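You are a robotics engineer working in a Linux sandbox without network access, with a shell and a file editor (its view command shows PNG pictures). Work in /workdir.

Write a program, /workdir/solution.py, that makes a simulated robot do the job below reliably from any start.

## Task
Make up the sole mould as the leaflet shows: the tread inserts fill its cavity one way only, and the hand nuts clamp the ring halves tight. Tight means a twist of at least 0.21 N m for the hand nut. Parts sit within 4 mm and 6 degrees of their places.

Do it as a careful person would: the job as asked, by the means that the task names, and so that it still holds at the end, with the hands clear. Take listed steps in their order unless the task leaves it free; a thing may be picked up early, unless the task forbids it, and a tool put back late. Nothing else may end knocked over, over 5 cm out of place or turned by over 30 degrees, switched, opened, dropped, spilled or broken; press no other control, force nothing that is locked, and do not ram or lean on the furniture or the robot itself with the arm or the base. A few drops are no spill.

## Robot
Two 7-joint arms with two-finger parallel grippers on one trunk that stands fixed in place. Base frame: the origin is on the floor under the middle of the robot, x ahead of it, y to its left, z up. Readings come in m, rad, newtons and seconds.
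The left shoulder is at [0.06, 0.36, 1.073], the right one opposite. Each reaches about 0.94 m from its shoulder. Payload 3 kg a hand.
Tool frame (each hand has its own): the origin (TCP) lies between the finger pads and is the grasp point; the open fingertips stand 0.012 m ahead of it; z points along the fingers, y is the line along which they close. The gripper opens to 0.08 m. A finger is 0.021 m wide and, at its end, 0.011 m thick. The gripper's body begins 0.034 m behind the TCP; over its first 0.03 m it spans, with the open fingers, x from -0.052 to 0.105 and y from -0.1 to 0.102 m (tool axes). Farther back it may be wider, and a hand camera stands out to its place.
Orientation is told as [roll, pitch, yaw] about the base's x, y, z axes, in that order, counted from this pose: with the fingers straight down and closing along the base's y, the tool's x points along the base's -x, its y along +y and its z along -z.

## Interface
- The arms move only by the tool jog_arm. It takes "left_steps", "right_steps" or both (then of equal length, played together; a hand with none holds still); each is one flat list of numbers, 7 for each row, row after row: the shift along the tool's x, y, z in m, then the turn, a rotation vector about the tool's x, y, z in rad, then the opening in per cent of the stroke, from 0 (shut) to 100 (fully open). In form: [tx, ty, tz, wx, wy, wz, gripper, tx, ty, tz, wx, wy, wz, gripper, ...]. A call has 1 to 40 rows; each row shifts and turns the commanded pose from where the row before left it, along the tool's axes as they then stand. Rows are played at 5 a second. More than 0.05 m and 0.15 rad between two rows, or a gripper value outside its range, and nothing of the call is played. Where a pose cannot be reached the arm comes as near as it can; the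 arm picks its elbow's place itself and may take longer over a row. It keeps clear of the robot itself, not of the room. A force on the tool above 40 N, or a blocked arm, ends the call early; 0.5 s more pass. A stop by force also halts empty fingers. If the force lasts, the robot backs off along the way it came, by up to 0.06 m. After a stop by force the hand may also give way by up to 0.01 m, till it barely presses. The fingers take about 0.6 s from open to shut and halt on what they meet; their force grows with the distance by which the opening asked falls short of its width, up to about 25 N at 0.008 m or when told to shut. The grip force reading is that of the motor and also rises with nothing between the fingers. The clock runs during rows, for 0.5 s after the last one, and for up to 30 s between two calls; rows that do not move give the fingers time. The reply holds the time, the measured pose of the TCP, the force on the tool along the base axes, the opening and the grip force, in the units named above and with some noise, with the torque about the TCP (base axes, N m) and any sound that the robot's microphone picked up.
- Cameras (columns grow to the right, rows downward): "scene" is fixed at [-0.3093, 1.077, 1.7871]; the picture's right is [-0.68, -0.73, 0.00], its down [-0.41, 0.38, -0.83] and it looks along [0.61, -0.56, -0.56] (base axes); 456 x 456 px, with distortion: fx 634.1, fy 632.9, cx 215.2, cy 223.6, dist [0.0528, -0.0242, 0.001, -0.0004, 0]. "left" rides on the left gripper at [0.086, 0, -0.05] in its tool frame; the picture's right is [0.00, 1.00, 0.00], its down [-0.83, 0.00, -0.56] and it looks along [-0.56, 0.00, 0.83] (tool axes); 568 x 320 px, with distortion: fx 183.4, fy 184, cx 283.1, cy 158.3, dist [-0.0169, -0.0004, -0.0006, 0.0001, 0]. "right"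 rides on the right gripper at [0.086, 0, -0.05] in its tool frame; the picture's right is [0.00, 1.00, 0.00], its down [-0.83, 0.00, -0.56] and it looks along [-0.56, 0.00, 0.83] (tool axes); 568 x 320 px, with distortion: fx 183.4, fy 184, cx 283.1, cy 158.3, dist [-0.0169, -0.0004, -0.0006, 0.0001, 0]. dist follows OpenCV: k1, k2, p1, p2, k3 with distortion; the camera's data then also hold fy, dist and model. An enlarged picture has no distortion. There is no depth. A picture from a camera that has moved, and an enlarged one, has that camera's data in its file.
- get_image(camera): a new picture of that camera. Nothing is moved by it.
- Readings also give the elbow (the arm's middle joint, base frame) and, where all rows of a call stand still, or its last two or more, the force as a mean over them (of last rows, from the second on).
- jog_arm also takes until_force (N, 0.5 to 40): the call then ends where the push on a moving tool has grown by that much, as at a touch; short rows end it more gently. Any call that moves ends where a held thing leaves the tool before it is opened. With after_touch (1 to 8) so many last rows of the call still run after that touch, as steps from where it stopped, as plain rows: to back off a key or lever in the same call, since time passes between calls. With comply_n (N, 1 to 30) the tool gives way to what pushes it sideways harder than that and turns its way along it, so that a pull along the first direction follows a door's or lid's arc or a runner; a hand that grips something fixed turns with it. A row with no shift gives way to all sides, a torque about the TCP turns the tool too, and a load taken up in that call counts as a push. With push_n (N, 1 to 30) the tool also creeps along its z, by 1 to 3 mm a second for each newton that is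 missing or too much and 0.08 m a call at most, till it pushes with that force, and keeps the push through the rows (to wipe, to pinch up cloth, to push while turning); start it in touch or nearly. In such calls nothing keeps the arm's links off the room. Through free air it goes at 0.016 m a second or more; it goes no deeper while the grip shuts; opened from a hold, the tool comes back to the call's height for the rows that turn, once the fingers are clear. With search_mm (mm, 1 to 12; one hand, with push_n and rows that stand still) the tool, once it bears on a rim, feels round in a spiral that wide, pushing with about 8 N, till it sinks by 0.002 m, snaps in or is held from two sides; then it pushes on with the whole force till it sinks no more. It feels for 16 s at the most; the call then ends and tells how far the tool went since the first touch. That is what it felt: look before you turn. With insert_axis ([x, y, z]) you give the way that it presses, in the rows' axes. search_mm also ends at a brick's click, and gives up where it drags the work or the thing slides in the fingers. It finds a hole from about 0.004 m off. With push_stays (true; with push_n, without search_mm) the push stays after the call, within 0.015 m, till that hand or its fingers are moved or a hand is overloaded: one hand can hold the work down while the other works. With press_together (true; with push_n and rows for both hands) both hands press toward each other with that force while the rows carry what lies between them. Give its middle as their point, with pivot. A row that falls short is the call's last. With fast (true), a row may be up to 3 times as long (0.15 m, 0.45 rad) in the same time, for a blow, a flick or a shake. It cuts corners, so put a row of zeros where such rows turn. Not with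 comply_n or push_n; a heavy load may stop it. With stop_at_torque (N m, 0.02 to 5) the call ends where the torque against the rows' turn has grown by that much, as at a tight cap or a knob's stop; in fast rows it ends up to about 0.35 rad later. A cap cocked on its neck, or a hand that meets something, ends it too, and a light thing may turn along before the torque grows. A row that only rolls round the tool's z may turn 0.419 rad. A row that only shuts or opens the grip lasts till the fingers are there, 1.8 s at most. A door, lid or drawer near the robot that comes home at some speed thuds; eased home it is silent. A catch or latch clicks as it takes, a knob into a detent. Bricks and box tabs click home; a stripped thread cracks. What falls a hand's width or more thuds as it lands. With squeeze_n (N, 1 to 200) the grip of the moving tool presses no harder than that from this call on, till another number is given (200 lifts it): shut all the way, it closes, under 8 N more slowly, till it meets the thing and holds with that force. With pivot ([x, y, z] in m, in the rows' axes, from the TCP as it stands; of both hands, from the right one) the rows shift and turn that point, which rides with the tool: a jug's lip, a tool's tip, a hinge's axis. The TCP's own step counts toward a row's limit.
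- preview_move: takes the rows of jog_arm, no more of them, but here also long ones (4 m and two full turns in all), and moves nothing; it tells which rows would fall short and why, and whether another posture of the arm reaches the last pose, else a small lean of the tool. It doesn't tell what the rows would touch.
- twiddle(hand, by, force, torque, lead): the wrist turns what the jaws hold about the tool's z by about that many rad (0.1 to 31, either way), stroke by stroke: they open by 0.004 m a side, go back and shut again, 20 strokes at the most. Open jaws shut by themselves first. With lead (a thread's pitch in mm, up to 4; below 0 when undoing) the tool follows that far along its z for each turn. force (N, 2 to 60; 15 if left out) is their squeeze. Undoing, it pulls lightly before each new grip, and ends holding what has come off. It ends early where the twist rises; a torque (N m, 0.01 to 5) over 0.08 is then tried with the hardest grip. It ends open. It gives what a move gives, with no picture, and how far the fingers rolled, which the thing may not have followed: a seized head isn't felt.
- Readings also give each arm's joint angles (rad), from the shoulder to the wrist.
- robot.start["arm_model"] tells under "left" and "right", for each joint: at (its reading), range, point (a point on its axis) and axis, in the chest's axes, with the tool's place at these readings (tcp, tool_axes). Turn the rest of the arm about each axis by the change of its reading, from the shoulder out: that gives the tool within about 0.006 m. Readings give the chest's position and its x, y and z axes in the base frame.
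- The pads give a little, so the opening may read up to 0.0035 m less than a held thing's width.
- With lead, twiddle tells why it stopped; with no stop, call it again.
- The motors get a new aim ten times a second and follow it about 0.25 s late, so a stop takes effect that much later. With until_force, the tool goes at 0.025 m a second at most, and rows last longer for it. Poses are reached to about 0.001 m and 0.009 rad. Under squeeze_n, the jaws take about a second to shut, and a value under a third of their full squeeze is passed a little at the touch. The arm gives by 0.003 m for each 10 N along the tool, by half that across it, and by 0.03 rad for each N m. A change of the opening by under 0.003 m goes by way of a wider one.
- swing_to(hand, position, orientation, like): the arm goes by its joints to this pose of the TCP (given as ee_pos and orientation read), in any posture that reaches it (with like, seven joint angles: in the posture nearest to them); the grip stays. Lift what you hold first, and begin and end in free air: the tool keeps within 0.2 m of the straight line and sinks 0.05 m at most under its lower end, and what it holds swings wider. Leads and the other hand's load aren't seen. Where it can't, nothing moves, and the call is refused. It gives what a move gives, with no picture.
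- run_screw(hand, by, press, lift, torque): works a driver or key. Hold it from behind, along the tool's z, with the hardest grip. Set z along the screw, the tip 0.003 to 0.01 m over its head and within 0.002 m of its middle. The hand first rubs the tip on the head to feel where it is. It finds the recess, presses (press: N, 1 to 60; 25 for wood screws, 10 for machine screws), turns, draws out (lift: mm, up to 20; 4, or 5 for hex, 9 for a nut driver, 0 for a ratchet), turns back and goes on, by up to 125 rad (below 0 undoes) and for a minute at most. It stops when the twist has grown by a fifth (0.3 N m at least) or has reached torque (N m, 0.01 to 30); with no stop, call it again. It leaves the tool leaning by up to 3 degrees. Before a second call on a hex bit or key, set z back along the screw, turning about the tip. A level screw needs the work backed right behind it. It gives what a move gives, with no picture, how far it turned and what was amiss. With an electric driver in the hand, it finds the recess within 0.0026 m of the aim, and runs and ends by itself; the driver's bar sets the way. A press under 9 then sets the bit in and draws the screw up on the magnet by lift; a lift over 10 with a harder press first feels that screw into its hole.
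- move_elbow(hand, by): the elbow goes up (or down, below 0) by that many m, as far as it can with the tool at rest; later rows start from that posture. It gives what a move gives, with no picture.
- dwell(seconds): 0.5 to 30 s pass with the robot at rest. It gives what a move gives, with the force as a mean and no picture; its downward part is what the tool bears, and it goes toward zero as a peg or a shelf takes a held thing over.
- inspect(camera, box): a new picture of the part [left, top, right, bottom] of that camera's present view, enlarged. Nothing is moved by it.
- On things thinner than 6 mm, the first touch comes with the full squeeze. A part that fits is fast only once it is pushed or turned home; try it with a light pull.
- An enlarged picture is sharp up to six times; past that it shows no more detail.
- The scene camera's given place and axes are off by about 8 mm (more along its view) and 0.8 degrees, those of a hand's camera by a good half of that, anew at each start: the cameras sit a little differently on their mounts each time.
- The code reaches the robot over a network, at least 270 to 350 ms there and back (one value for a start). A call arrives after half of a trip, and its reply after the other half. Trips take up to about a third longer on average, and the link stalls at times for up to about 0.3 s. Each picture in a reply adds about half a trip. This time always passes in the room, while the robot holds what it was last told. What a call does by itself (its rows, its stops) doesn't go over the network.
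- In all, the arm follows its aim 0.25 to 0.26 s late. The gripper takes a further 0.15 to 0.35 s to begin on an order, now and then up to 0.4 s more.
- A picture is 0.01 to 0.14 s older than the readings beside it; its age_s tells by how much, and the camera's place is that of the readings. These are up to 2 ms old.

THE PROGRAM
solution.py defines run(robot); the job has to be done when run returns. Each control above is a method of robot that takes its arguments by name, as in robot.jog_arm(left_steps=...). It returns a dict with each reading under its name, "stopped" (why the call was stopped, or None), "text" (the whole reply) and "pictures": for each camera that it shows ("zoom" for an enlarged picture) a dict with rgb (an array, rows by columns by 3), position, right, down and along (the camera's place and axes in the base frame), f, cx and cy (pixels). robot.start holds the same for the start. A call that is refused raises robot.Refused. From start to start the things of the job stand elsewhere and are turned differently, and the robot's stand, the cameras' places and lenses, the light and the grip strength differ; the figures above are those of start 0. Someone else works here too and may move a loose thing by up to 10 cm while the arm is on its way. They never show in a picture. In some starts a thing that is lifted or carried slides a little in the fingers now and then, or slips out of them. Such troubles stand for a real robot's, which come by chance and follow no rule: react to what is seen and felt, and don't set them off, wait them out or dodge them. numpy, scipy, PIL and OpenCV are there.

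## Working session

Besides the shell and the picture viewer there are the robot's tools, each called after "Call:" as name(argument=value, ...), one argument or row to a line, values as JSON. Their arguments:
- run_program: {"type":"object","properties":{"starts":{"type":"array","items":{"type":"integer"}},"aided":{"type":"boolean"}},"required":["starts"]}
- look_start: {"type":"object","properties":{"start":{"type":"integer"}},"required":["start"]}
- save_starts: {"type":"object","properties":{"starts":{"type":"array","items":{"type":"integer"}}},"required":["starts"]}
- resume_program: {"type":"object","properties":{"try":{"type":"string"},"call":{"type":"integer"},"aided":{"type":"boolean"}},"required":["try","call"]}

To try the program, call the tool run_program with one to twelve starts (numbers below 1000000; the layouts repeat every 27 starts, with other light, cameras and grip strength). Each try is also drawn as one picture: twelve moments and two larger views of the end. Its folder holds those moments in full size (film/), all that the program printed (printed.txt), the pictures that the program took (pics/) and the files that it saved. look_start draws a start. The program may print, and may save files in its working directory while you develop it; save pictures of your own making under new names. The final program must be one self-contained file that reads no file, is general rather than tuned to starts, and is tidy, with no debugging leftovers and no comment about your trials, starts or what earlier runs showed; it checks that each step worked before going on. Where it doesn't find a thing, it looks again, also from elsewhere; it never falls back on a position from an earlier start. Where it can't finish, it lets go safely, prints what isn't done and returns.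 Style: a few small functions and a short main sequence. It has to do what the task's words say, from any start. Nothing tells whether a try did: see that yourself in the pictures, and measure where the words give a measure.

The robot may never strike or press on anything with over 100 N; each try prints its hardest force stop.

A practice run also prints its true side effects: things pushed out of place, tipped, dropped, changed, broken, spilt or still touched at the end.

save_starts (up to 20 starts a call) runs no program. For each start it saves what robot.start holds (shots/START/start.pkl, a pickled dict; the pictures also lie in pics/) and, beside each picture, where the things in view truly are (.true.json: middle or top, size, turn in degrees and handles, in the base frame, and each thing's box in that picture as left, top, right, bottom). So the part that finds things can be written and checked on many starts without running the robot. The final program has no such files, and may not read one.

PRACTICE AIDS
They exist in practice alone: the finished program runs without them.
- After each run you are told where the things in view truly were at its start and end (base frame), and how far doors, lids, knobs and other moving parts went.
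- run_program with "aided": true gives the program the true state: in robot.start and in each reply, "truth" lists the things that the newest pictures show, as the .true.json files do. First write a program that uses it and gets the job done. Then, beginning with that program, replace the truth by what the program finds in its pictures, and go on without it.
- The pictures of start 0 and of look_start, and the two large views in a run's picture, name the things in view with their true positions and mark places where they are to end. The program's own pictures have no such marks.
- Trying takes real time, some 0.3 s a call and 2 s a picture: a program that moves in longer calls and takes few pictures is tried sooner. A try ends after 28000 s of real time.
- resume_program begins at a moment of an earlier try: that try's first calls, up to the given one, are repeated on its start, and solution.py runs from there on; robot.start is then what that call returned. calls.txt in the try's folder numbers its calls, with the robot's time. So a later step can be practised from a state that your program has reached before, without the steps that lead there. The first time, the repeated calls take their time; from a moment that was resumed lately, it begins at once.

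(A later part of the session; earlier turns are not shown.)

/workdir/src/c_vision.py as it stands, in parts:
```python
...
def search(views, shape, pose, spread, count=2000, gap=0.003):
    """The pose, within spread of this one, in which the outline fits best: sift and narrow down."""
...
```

Call:
run_program(
  starts=[2,4,5,6,10,11],
  aided=true,
)

```text
start 2: the program ran to its end; ended at 4120 s after 2030 calls; force stops 0; side effects: md nut1 on the floor; picture: runs/033_start2/film.png
truly, at the start (base frame, m): heel tip insert middle [0.723, 0.326, 0.75], turned 70.0 degrees; heel insert middle [0.795, 0.249, 0.75], turned -82.0 degrees; waist insert middle [0.637, 0.413, 0.75], turned -65.0 degrees; size plug middle [0.649, -0.324, 0.767], turned -92.0 degrees; ball insert middle [0.866, 0.396, 0.75], turned 8.0 degrees; ball insert middle [0.605, 0.222, 0.75], turned -2.0 degrees; tread insert middle [0.729, 0.423, 0.75], turned -96.0 degrees; tread insert middle [0.888, 0.255, 0.75], turned -167.0 degrees; toe insert middle [0.61, 0.293, 0.75], turned -126.0 degrees; toe insert middle [0.725, 0.247, 0.75], turned -106.0 degrees; guide pillar middle [0.698, -0.249, 0.763], turned -90.0 degrees; guide pillar middle [0.698, -0.293, 0.763], turned -90.0 degrees; guide pillar middle [0.698, -0.337, 0.763], turned -90.0 degrees; guide pillar middle [0.698, -0.381, 0.763], turned -90.0 degrees; ring half middle [0.845, 0.054, 0.755], turned -76.0 degrees; ring half middle [0.863, -0.3, 0.755], turned -105.0 degrees
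truly, at the end (base frame, m): heel tip insert middle [0.69, 0.099, 0.77], turned -90.0 degrees; heel insert middle [0.689, 0.063, 0.77], turned -90.0 degrees; waist insert middle [0.69, 0.019, 0.77], turned -90.0 degrees; size plug middle [0.67, -0.178, 0.747], turned 2.0 degrees; ball insert middle [0.673, -0.026, 0.77], turned -89.0 degrees; ball insert middle [0.711, -0.024, 0.77], turned -89.0 degrees; tread insert middle [0.676, -0.062, 0.77], turned -90.0 degrees; tread insert middle [0.715, -0.06, 0.77], turned -89.0 degrees; toe insert middle [0.683, -0.101, 0.77], turned -86.0 degrees; toe insert middle [0.716, -0.099, 0.77], turned -87.0 degrees; guide pillar middle [0.751, 0.125, 0.773], turned -12.0 degrees; guide pillar middle [0.63, 0.125, 0.773], turned -97.0 degrees; guide pillar middle [0.724, -0.191, 0.745], turned -178.0 degrees; guide pillar middle [0.63, -0.125, 0.773], turned -12.0 degrees; ring half middle [0.658, 0.001, 0.785], turned -90.0 degrees; ring half middle [0.729, 0.001, 0.785], turned -90.0 degrees
size plug: it slipped out of the fingers (forced)
size plug: the fingers did not close on it
size plug: the fingers did not close on it
size plug: the fingers did not close on it
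size plug: the fingers did not close on it
size plug: the fingers did not close on it
size plug: the fingers did not close on it
size plug: the fingers did not close on it
size plug: the fingers did not close on it
size plug: the fingers did not close on it
size plug: the fingers did not close on it
size plug: the fingers did not close on it
SKIPPED the size plug did not go in
guide pillar: it slipped out of the fingers (forced)
guide pillar: the fingers did not close on it
guide pillar: the fingers did not close on it
guide pillar: the fingers did not close on it
guide pillar: the fingers did not close on it
guide pillar: the fingers did not close on it
guide pillar: the fingers did not close on it
guide pillar: it slipped out of the fingers (forced)
guide pillar: it slipped out of the fingers (forced)
guide pillar: it slipped out of the fingers (forced)
hand nut: it slipped out of the fingers (forced)
hand nut: the fingers did not close on it
SKIPPED the hand nut did not go in
hand nut: it slipped out of the fingers (forced)
hand nut: the fingers did not close on it
hand nut: the fingers did not close on it
hand nut: the fingers did not close on it
hand nut: the fingers did not close on it
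hand nut: the fingers did not close on it
hand nut: the fingers did not close on it
hand nut: the fingers did not close on it
hand nut: the fingers did not close on it
SKIPPED the hand nut did not go in

start 4: the program ran to its end; ended at 4636 s after 2121 calls; force stops 0; side effects: md nut1 on the floor; picture: runs/033_start4/film.png
truly, at the start (base frame, m): heel tip insert middle [0.717, 0.328, 0.75], turned 90.0 degrees; heel insert middle [0.833, 0.239, 0.75], turned -75.0 degrees; waist insert middle [0.658, 0.418, 0.75], turned -65.0 degrees; size plug middle [0.662, -0.328, 0.767], turned -88.0 degrees; ball insert middle [0.877, 0.384, 0.75], turned 23.0 degrees; ball insert middle [0.609, 0.195, 0.75], turned -39.0 degrees; tread insert middle [0.745, 0.391, 0.75], turned -90.0 degrees; tread insert middle [0.798, 0.322, 0.75], turned 155.0 degrees; toe insert middle [0.64, 0.305, 0.75], turned -132.0 degrees; toe insert middle [0.758, 0.254, 0.75], turned -98.0 degrees; guide pillar middle [0.698, -0.249, 0.763], turned -90.0 degrees; guide pillar middle [0.698, -0.293, 0.763], turned -90.0 degrees; guide pillar middle [0.698, -0.337, 0.763], turned -90.0 degrees; guide pillar middle [0.698, -0.381, 0.763], turned -90.0 degrees; ring half middle [0.891, 0.035, 0.755], turned -98.0 degrees; ring half middle [0.871, -0.294, 0.755], turned -101.0 degrees
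truly, at the end (base frame, m): heel tip insert middle [0.691, 0.1, 0.77], turned -90.0 degrees; heel insert middle [0.689, 0.064, 0.77], turned -90.0 degrees; waist insert middle [0.69, 0.02, 0.77], turned -90.0 degrees; size plug middle [0.689, 0.031, 0.771], turned -90.0 degrees; ball insert middle [0.671, -0.025, 0.77], turned -90.0 degrees; ball insert middle [0.71, -0.026, 0.77], turned -91.0 degrees; tread insert middle [0.674, -0.061, 0.77], turned -90.0 degrees; tread insert middle [0.714, -0.064, 0.77], turned -90.0 degrees; toe insert middle [0.682, -0.1, 0.77], turned -91.0 degrees; toe insert middle [0.715, -0.102, 0.77], turned -91.0 degrees; guide pillar middle [0.827, -0.11, 0.745], turned 9.0 degrees; guide pillar middle [0.75, 0.125, 0.773], turned -91.0 degrees; guide pillar middle [0.672, -0.096, 0.775], turned -177.0 degrees; guide pillar middle [0.75, -0.125, 0.773], turned -89.0 degrees; ring half middle [0.655, 0.001, 0.792], turned -91.0 degrees; ring half middle [0.728, 0.0, 0.785], turned -90.0 degrees
heel insert: it is no longer where it was seen
size plug: it slipped out of the fingers (forced)
guide pillar: it slipped out of the fingers (forced)
guide pillar: it slipped out of the fingers (forced)
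guide pillar: the fingers did not close on it
guide pillar: the fingers did not close on it
guide pillar: the fingers did not close on it
guide pillar: it slipped out of the fingers (forced)
SKIPPED the blue ring half did not go in
hand nut: it slipped out of the fingers (forced)
hand nut: the fingers did not close on it
hand nut: the fingers did not close on it
hand nut: the fingers did not close on it
hand nut: the fingers did not close on it
hand nut: the fingers did not close on it
hand nut: the fingers did not close on it
hand nut: the fingers did not close on it
hand nut: the fingers did not close on it
hand nut: the fingers did not close on it
SKIPPED the hand nut did not go in
hand nut: it slipped out of the fingers (forced)
hand nut: the fingers did not close on it
hand nut: the fingers did not close on it
hand nut: the fingers did not close on it
hand nut: the fingers did not close on it
hand nut: the fingers did not close on it
hand nut: the fingers did not close on it
SKIPPED the hand nut did not go in

start 5: the program ran to its end; ended at 4854 s after 2129 calls; force stops 0; side effects: md ring0 on the floor; md nut1 on the floor; picture: runs/033_start5/film.png
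truly, at the start (base frame, m): heel tip insert middle [0.726, 0.351, 0.75], turned 71.0 degrees; heel insert middle [0.811, 0.111, 0.75], turned -88.0 degrees; waist insert middle [0.634, 0.44, 0.75], turned -70.0 degrees; size plug middle [0.648, -0.309, 0.767], turned -73.0 degrees; ball insert middle [0.857, 0.394, 0.75], turned -4.0 degrees; ball insert middle [0.616, 0.201, 0.75], turned -11.0 degrees; tread insert middle [0.733, 0.436, 0.75], turned -96.0 degrees; tread insert middle [0.751, 0.272, 0.75], turned 169.0 degrees; toe insert middle [0.641, 0.303, 0.75], turned -99.0 degrees; toe insert middle [0.822, 0.217, 0.75], turned -75.0 degrees; guide pillar middle [0.698, -0.249, 0.763], turned -90.0 degrees; guide pillar middle [0.698, -0.293, 0.763], turned -90.0 degrees; guide pillar middle [0.698, -0.337, 0.763], turned -90.0 degrees; guide pillar middle [0.698, -0.381, 0.763], turned -90.0 degrees; ring half middle [0.911, 0.074, 0.755], turned -92.0 degrees; ring half middle [0.911, -0.267, 0.755], turned -81.0 degrees
truly, at the end (base frame, m): heel tip insert middle [0.692, 0.098, 0.77], turned -92.0 degrees; heel insert middle [0.689, 0.061, 0.77], turned -91.0 degrees; waist insert middle [0.69, 0.017, 0.77], turned -91.0 degrees; size plug middle [0.689, 0.028, 0.771], turned -90.0 degrees; ball insert middle [0.672, -0.026, 0.77], turned -91.0 degrees; ball insert middle [0.711, -0.026, 0.77], turned -90.0 degrees; tread insert middle [0.674, -0.061, 0.77], turned -91.0 degrees; tread insert middle [0.714, -0.062, 0.77], turned -90.0 degrees; toe insert middle [0.679, -0.098, 0.77], turned -91.0 degrees; toe insert middle [0.712, -0.1, 0.77], turned -91.0 degrees; guide pillar middle [0.925, -0.101, 0.745], turned -8.0 degrees; guide pillar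 middle [0.63, 0.125, 0.773], turned -80.0 degrees; guide pillar middle [0.642, -0.099, 0.775], turned -83.0 degrees; guide pillar middle [0.678, -0.314, 0.761], turned -161.0 degrees; ring half middle [0.364, -0.114, 0.015], turned -118.0 degrees; ring half middle [0.728, 0.0, 0.785], turned -91.0 degrees
size plug: it slipped out of the fingers (forced)
guide pillar: it slipped out of the fingers (forced)
guide pillar: the fingers did not close on it
guide pillar: the fingers did not close on it
guide pillar: it slipped out of the fingers (forced)
guide pillar: it slipped out of the fingers (forced)
guide pillar: it slipped out of the fingers (forced)
blue ring half: it did not go in
blue ring half: it did not go in
blue ring half: it did not go in
blue ring half: it did not go in
blue ring half: it did not go in
blue ring half: it did not go in
blue ring half: it did not go in
blue ring half: it did not go in
blue ring half: it did not go in
blue ring half: it did not go in
blue ring half: it slipped out of the fingers
SKIPPED the blue ring half was not found
hand nut: it slipped out of the fingers (forced)
hand nut: the fingers did not close on it
hand nut: the fingers did not close on it
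SKIPPED the hand nut did not go in
hand nut: it slipped out of the fingers (forced)
hand nut: the fingers did not close on it
hand nut: the fingers did not close on it
hand nut: the fingers did not close on it
hand nut: the fingers did not close on it
hand nut: the fingers did not close on it
hand nut: the fingers did not close on it
hand nut: the fingers did not close on it
hand nut: the fingers did not close on it
hand nut: the fingers did not close on it
hand nut: the fingers did not close on it
SKIPPED the hand nut did not go in

start 6: the program ran to its end; ended at 2925 s after 1451 calls; force stops 0; side effects: md nut1 on the floor; picture: runs/033_start6/film.png
truly, at the start (base frame, m): heel tip insert middle [0.718, 0.31, 0.75], turned 77.0 degrees; heel insert middle [0.822, 0.245, 0.75], turned -95.0 degrees; waist insert middle [0.647, 0.451, 0.75], turned -52.0 degrees; size plug middle [0.664, -0.312, 0.767], turned -100.0 degrees; ball insert middle [0.839, 0.386, 0.75], turned -9.0 degrees; ball insert middle [0.629, 0.189, 0.75], turned -37.0 degrees; tread insert middle [0.734, 0.391, 0.75], turned -85.0 degrees; tread insert middle [0.903, 0.33, 0.75], turned -180.0 degrees; toe insert middle [0.622, 0.319, 0.75], turned -148.0 degrees; toe insert middle [0.713, 0.234, 0.75], turned -105.0 degrees; guide pillar middle [0.698, -0.249, 0.763], turned -90.0 degrees; guide pillar middle [0.698, -0.293, 0.763], turned -90.0 degrees; guide pillar middle [0.698, -0.337, 0.763], turned -90.0 degrees; guide pillar middle [0.698, -0.381, 0.763], turned -90.0 degrees; ring half middle [0.895, 0.046, 0.755], turned -110.0 degrees; ring half middle [0.829, -0.33, 0.755], turned -104.0 degrees
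truly, at the end (base frame, m): heel tip insert middle [0.69, 0.1, 0.77], turned -91.0 degrees; heel insert middle [0.69, 0.064, 0.77], turned -91.0 degrees; waist insert middle [0.689, 0.019, 0.77], turned -90.0 degrees; size plug middle [0.688, 0.029, 0.771], turned -90.0 degrees; ball insert middle [0.671, -0.028, 0.77], turned -89.0 degrees; ball insert middle [0.712, -0.028, 0.77], turned -90.0 degrees; tread insert middle [0.675, -0.064, 0.77], turned -89.0 degrees; tread insert middle [0.714, -0.064, 0.77], turned -90.0 degrees; toe insert middle [0.682, -0.1, 0.77], turned -89.0 degrees; toe insert middle [0.715, -0.102, 0.77], turned -90.0 degrees; guide pillar middle [0.723, -0.173, 0.745], turned 89.0 degrees; guide pillar middle [0.63, 0.125, 0.773], turned 98.0 degrees; guide pillar middle [0.699, -0.31, 0.761], turned -2.0 degrees; guide pillar middle [0.63, -0.125, 0.773], turned -124.0 degrees; ring half middle [0.657, 0.001, 0.785], turned -90.0 degrees; ring half middle [0.729, -0.001, 0.785], turned -90.0 degrees
far toe insert: it is no longer where it was seen
size plug: it slipped out of the fingers (forced)
guide pillar: it slipped out of the fingers (forced)
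guide pillar: the fingers did not close on it
guide pillar: the fingers did not close on it
guide pillar: the fingers did not close on it
guide pillar: the fingers did not close on it
guide pillar: the fingers did not close on it
guide pillar: the fingers did not close on it
guide pillar: it slipped out of the fingers (forced)
guide pillar: the fingers did not close on it
guide pillar: the fingers did not close on it
guide pillar: it slipped out of the fingers (forced)
guide pillar: it slipped out of the fingers (forced)
guide pillar: the fingers did not close on it
guide pillar: the fingers did not close on it
hand nut: it slipped out of the fingers (forced)
SKIPPED lost twice hand nut

start 10: the program ran to its end; ended at 4044 s after 1933 calls; force stops 0; side effects: md nut0 on the floor; picture: runs/033_start10/film.png
truly, at the start (base frame, m): heel tip insert middle [0.724, 0.327, 0.75], turned 76.0 degrees; heel insert middle [0.796, 0.245, 0.75], turned -70.0 degrees; waist insert middle [0.644, 0.442, 0.75], turned -75.0 degrees; size plug middle [0.649, -0.302, 0.767], turned -78.0 degrees; ball insert middle [0.906, 0.275, 0.75], turned -2.0 degrees; ball insert middle [0.611, 0.254, 0.75], turned -20.0 degrees; tread insert middle [0.728, 0.416, 0.75], turned -95.0 degrees; tread insert middle [0.864, 0.338, 0.75], turned -165.0 degrees; toe insert middle [0.624, 0.329, 0.75], turned -150.0 degrees; toe insert middle [0.704, 0.234, 0.75], turned -108.0 degrees; guide pillar middle [0.698, -0.249, 0.763], turned -90.0 degrees; guide pillar middle [0.698, -0.293, 0.763], turned -90.0 degrees; guide pillar middle [0.698, -0.337, 0.763], turned -90.0 degrees; guide pillar middle [0.698, -0.381, 0.763], turned -90.0 degrees; ring half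 middle [0.881, 0.04, 0.755], turned -82.0 degrees; ring half middle [0.767, -0.332, 0.755], turned -90.0 degrees
truly, at the end (base frame, m): heel tip insert middle [0.689, 0.1, 0.77], turned -87.0 degrees; heel insert middle [0.689, 0.062, 0.77], turned -90.0 degrees; waist insert middle [0.689, 0.018, 0.77], turned -90.0 degrees; size plug middle [0.688, 0.029, 0.771], turned -90.0 degrees; ball insert middle [0.671, -0.028, 0.77], turned -89.0 degrees; ball insert middle [0.712, -0.027, 0.77], turned -91.0 degrees; tread insert middle [0.675, -0.064, 0.77], turned -89.0 degrees; tread insert middle [0.714, -0.064, 0.77], turned -90.0 degrees; toe insert middle [0.682, -0.1, 0.77], turned -89.0 degrees; toe insert middle [0.715, -0.102, 0.77], turned -90.0 degrees; guide pillar middle [0.749, 0.125, 0.773], turned -146.0 degrees; guide pillar middle [0.63, 0.125, 0.773], turned -78.0 degrees; guide pillar middle [0.707, -0.309, 0.775], turned -91.0 degrees; guide pillar middle [0.638, -0.097, 0.789], turned 140.0 degrees; ring half middle [0.868, 0.049, 0.755], turned -85.0 degrees; ring half middle [0.731, -0.001, 0.785], turned -88.0 degrees
size plug: it slipped out of the fingers (forced)
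size plug: the fingers did not close on it
size plug: the fingers did not close on it
guide pillar: it slipped out of the fingers (forced)
guide pillar: it slipped out of the fingers (forced)
guide pillar: it slipped out of the fingers (forced)
guide pillar: it slipped out of the fingers (forced)
blue ring half: it did not go in
blue ring half: it did not go in
blue ring half: it did not go in
blue ring half: it slipped out of the fingers
blue ring half: it did not go in
blue ring half: it did not go in
blue ring half: it did not go in
blue ring half: it did not go in
blue ring half: it did not go in
blue ring half: it did not go in
blue ring half: it slipped out of the fingers
blue ring half: it did not go in
SKIPPED the blue ring half did not go in
hand nut: it slipped out of the fingers (forced)
hand nut: the fingers did not close on it
hand nut: the fingers did not close on it
hand nut: the fingers did not close on it
hand nut: the fingers did not close on it
hand nut: the fingers did not close on it
SKIPPED lost twice hand nut

start 11: the program ran to its end; ended at 2714 s after 1338 calls; force stops 0; side effects: md plug on the floor; md nut1 on the floor; picture: runs/033_start11/film.png
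truly, at the start (base frame, m): heel tip insert middle [0.72, 0.326, 0.75], turned 78.0 degrees; heel insert middle [0.802, 0.253, 0.75], turned -84.0 degrees; waist insert middle [0.625, 0.424, 0.75], turned -65.0 degrees; size plug middle [0.663, -0.316, 0.767], turned -84.0 degrees; ball insert middle [0.814, 0.426, 0.75], turned -8.0 degrees; ball insert middle [0.639, 0.227, 0.75], turned -3.0 degrees; tread insert middle [0.742, 0.415, 0.75], turned -93.0 degrees; tread insert middle [0.824, 0.34, 0.75], turned 166.0 degrees; toe insert middle [0.636, 0.321, 0.75], turned -130.0 degrees; toe insert middle [0.697, 0.235, 0.75], turned -120.0 degrees; guide pillar middle [0.698, -0.249, 0.763], turned -90.0 degrees; guide pillar middle [0.698, -0.293, 0.763], turned -90.0 degrees; guide pillar middle [0.698, -0.337, 0.763], turned -90.0 degrees; guide pillar middle [0.698, -0.381, 0.763], turned -90.0 degrees; ring half middle [0.883, 0.044, 0.755], turned -118.0 degrees; ring half middle [0.795, -0.311, 0.755], turned -88.0 degrees
truly, at the end (base frame, m): heel tip insert middle [0.69, 0.1, 0.77], turned -91.0 degrees; heel insert middle [0.689, 0.063, 0.77], turned -91.0 degrees; waist insert middle [0.69, 0.02, 0.77], turned -91.0 degrees; ball insert middle [0.671, -0.026, 0.77], turned -90.0 degrees; ball insert middle [0.712, -0.026, 0.77], turned -91.0 degrees; tread insert middle [0.675, -0.062, 0.77], turned -90.0 degrees; tread insert middle [0.714, -0.062, 0.77], turned -91.0 degrees; toe insert middle [0.68, -0.099, 0.77], turned -90.0 degrees; toe insert middle [0.715, -0.101, 0.77], turned -91.0 degrees; guide pillar middle [0.75, 0.124, 0.773], turned -103.0 degrees; guide pillar middle [0.63, 0.125, 0.773], turned -87.0 degrees; guide pillar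 middle [0.807, -0.145, 0.745], turned -14.0 degrees; guide pillar middle [0.63, -0.125, 0.773], turned 147.0 degrees; ring half middle [0.657, 0.0, 0.785], turned -90.0 degrees; ring half middle [0.73, -0.001, 0.785], turned -89.0 degrees; hand nut middle [0.746, 0.045, 0.792], turned -109.0 degrees
near ball insert: it did not go in
size plug: it slipped out of the fingers (forced)
size plug: the fingers did not close on it
size plug: the fingers did not close on it
size plug: the fingers did not close on it
size plug: the fingers did not close on it
size plug: the fingers did not close on it
size plug: the fingers did not close on it
size plug: the fingers did not close on it
size plug: the fingers did not close on it
size plug: the fingers did not close on it
size plug: the fingers did not close on it
size plug: the fingers did not close on it
SKIPPED the size plug did not go in
guide pillar: it slipped out of the fingers (forced)
guide pillar: it slipped out of the fingers (forced)
guide pillar: it slipped out of the fingers (forced)
guide pillar: it slipped out of the fingers (forced)
hand nut: it slipped out of the fingers (forced)
hand nut: the fingers did not close on it
SKIPPED lost twice hand nut
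```

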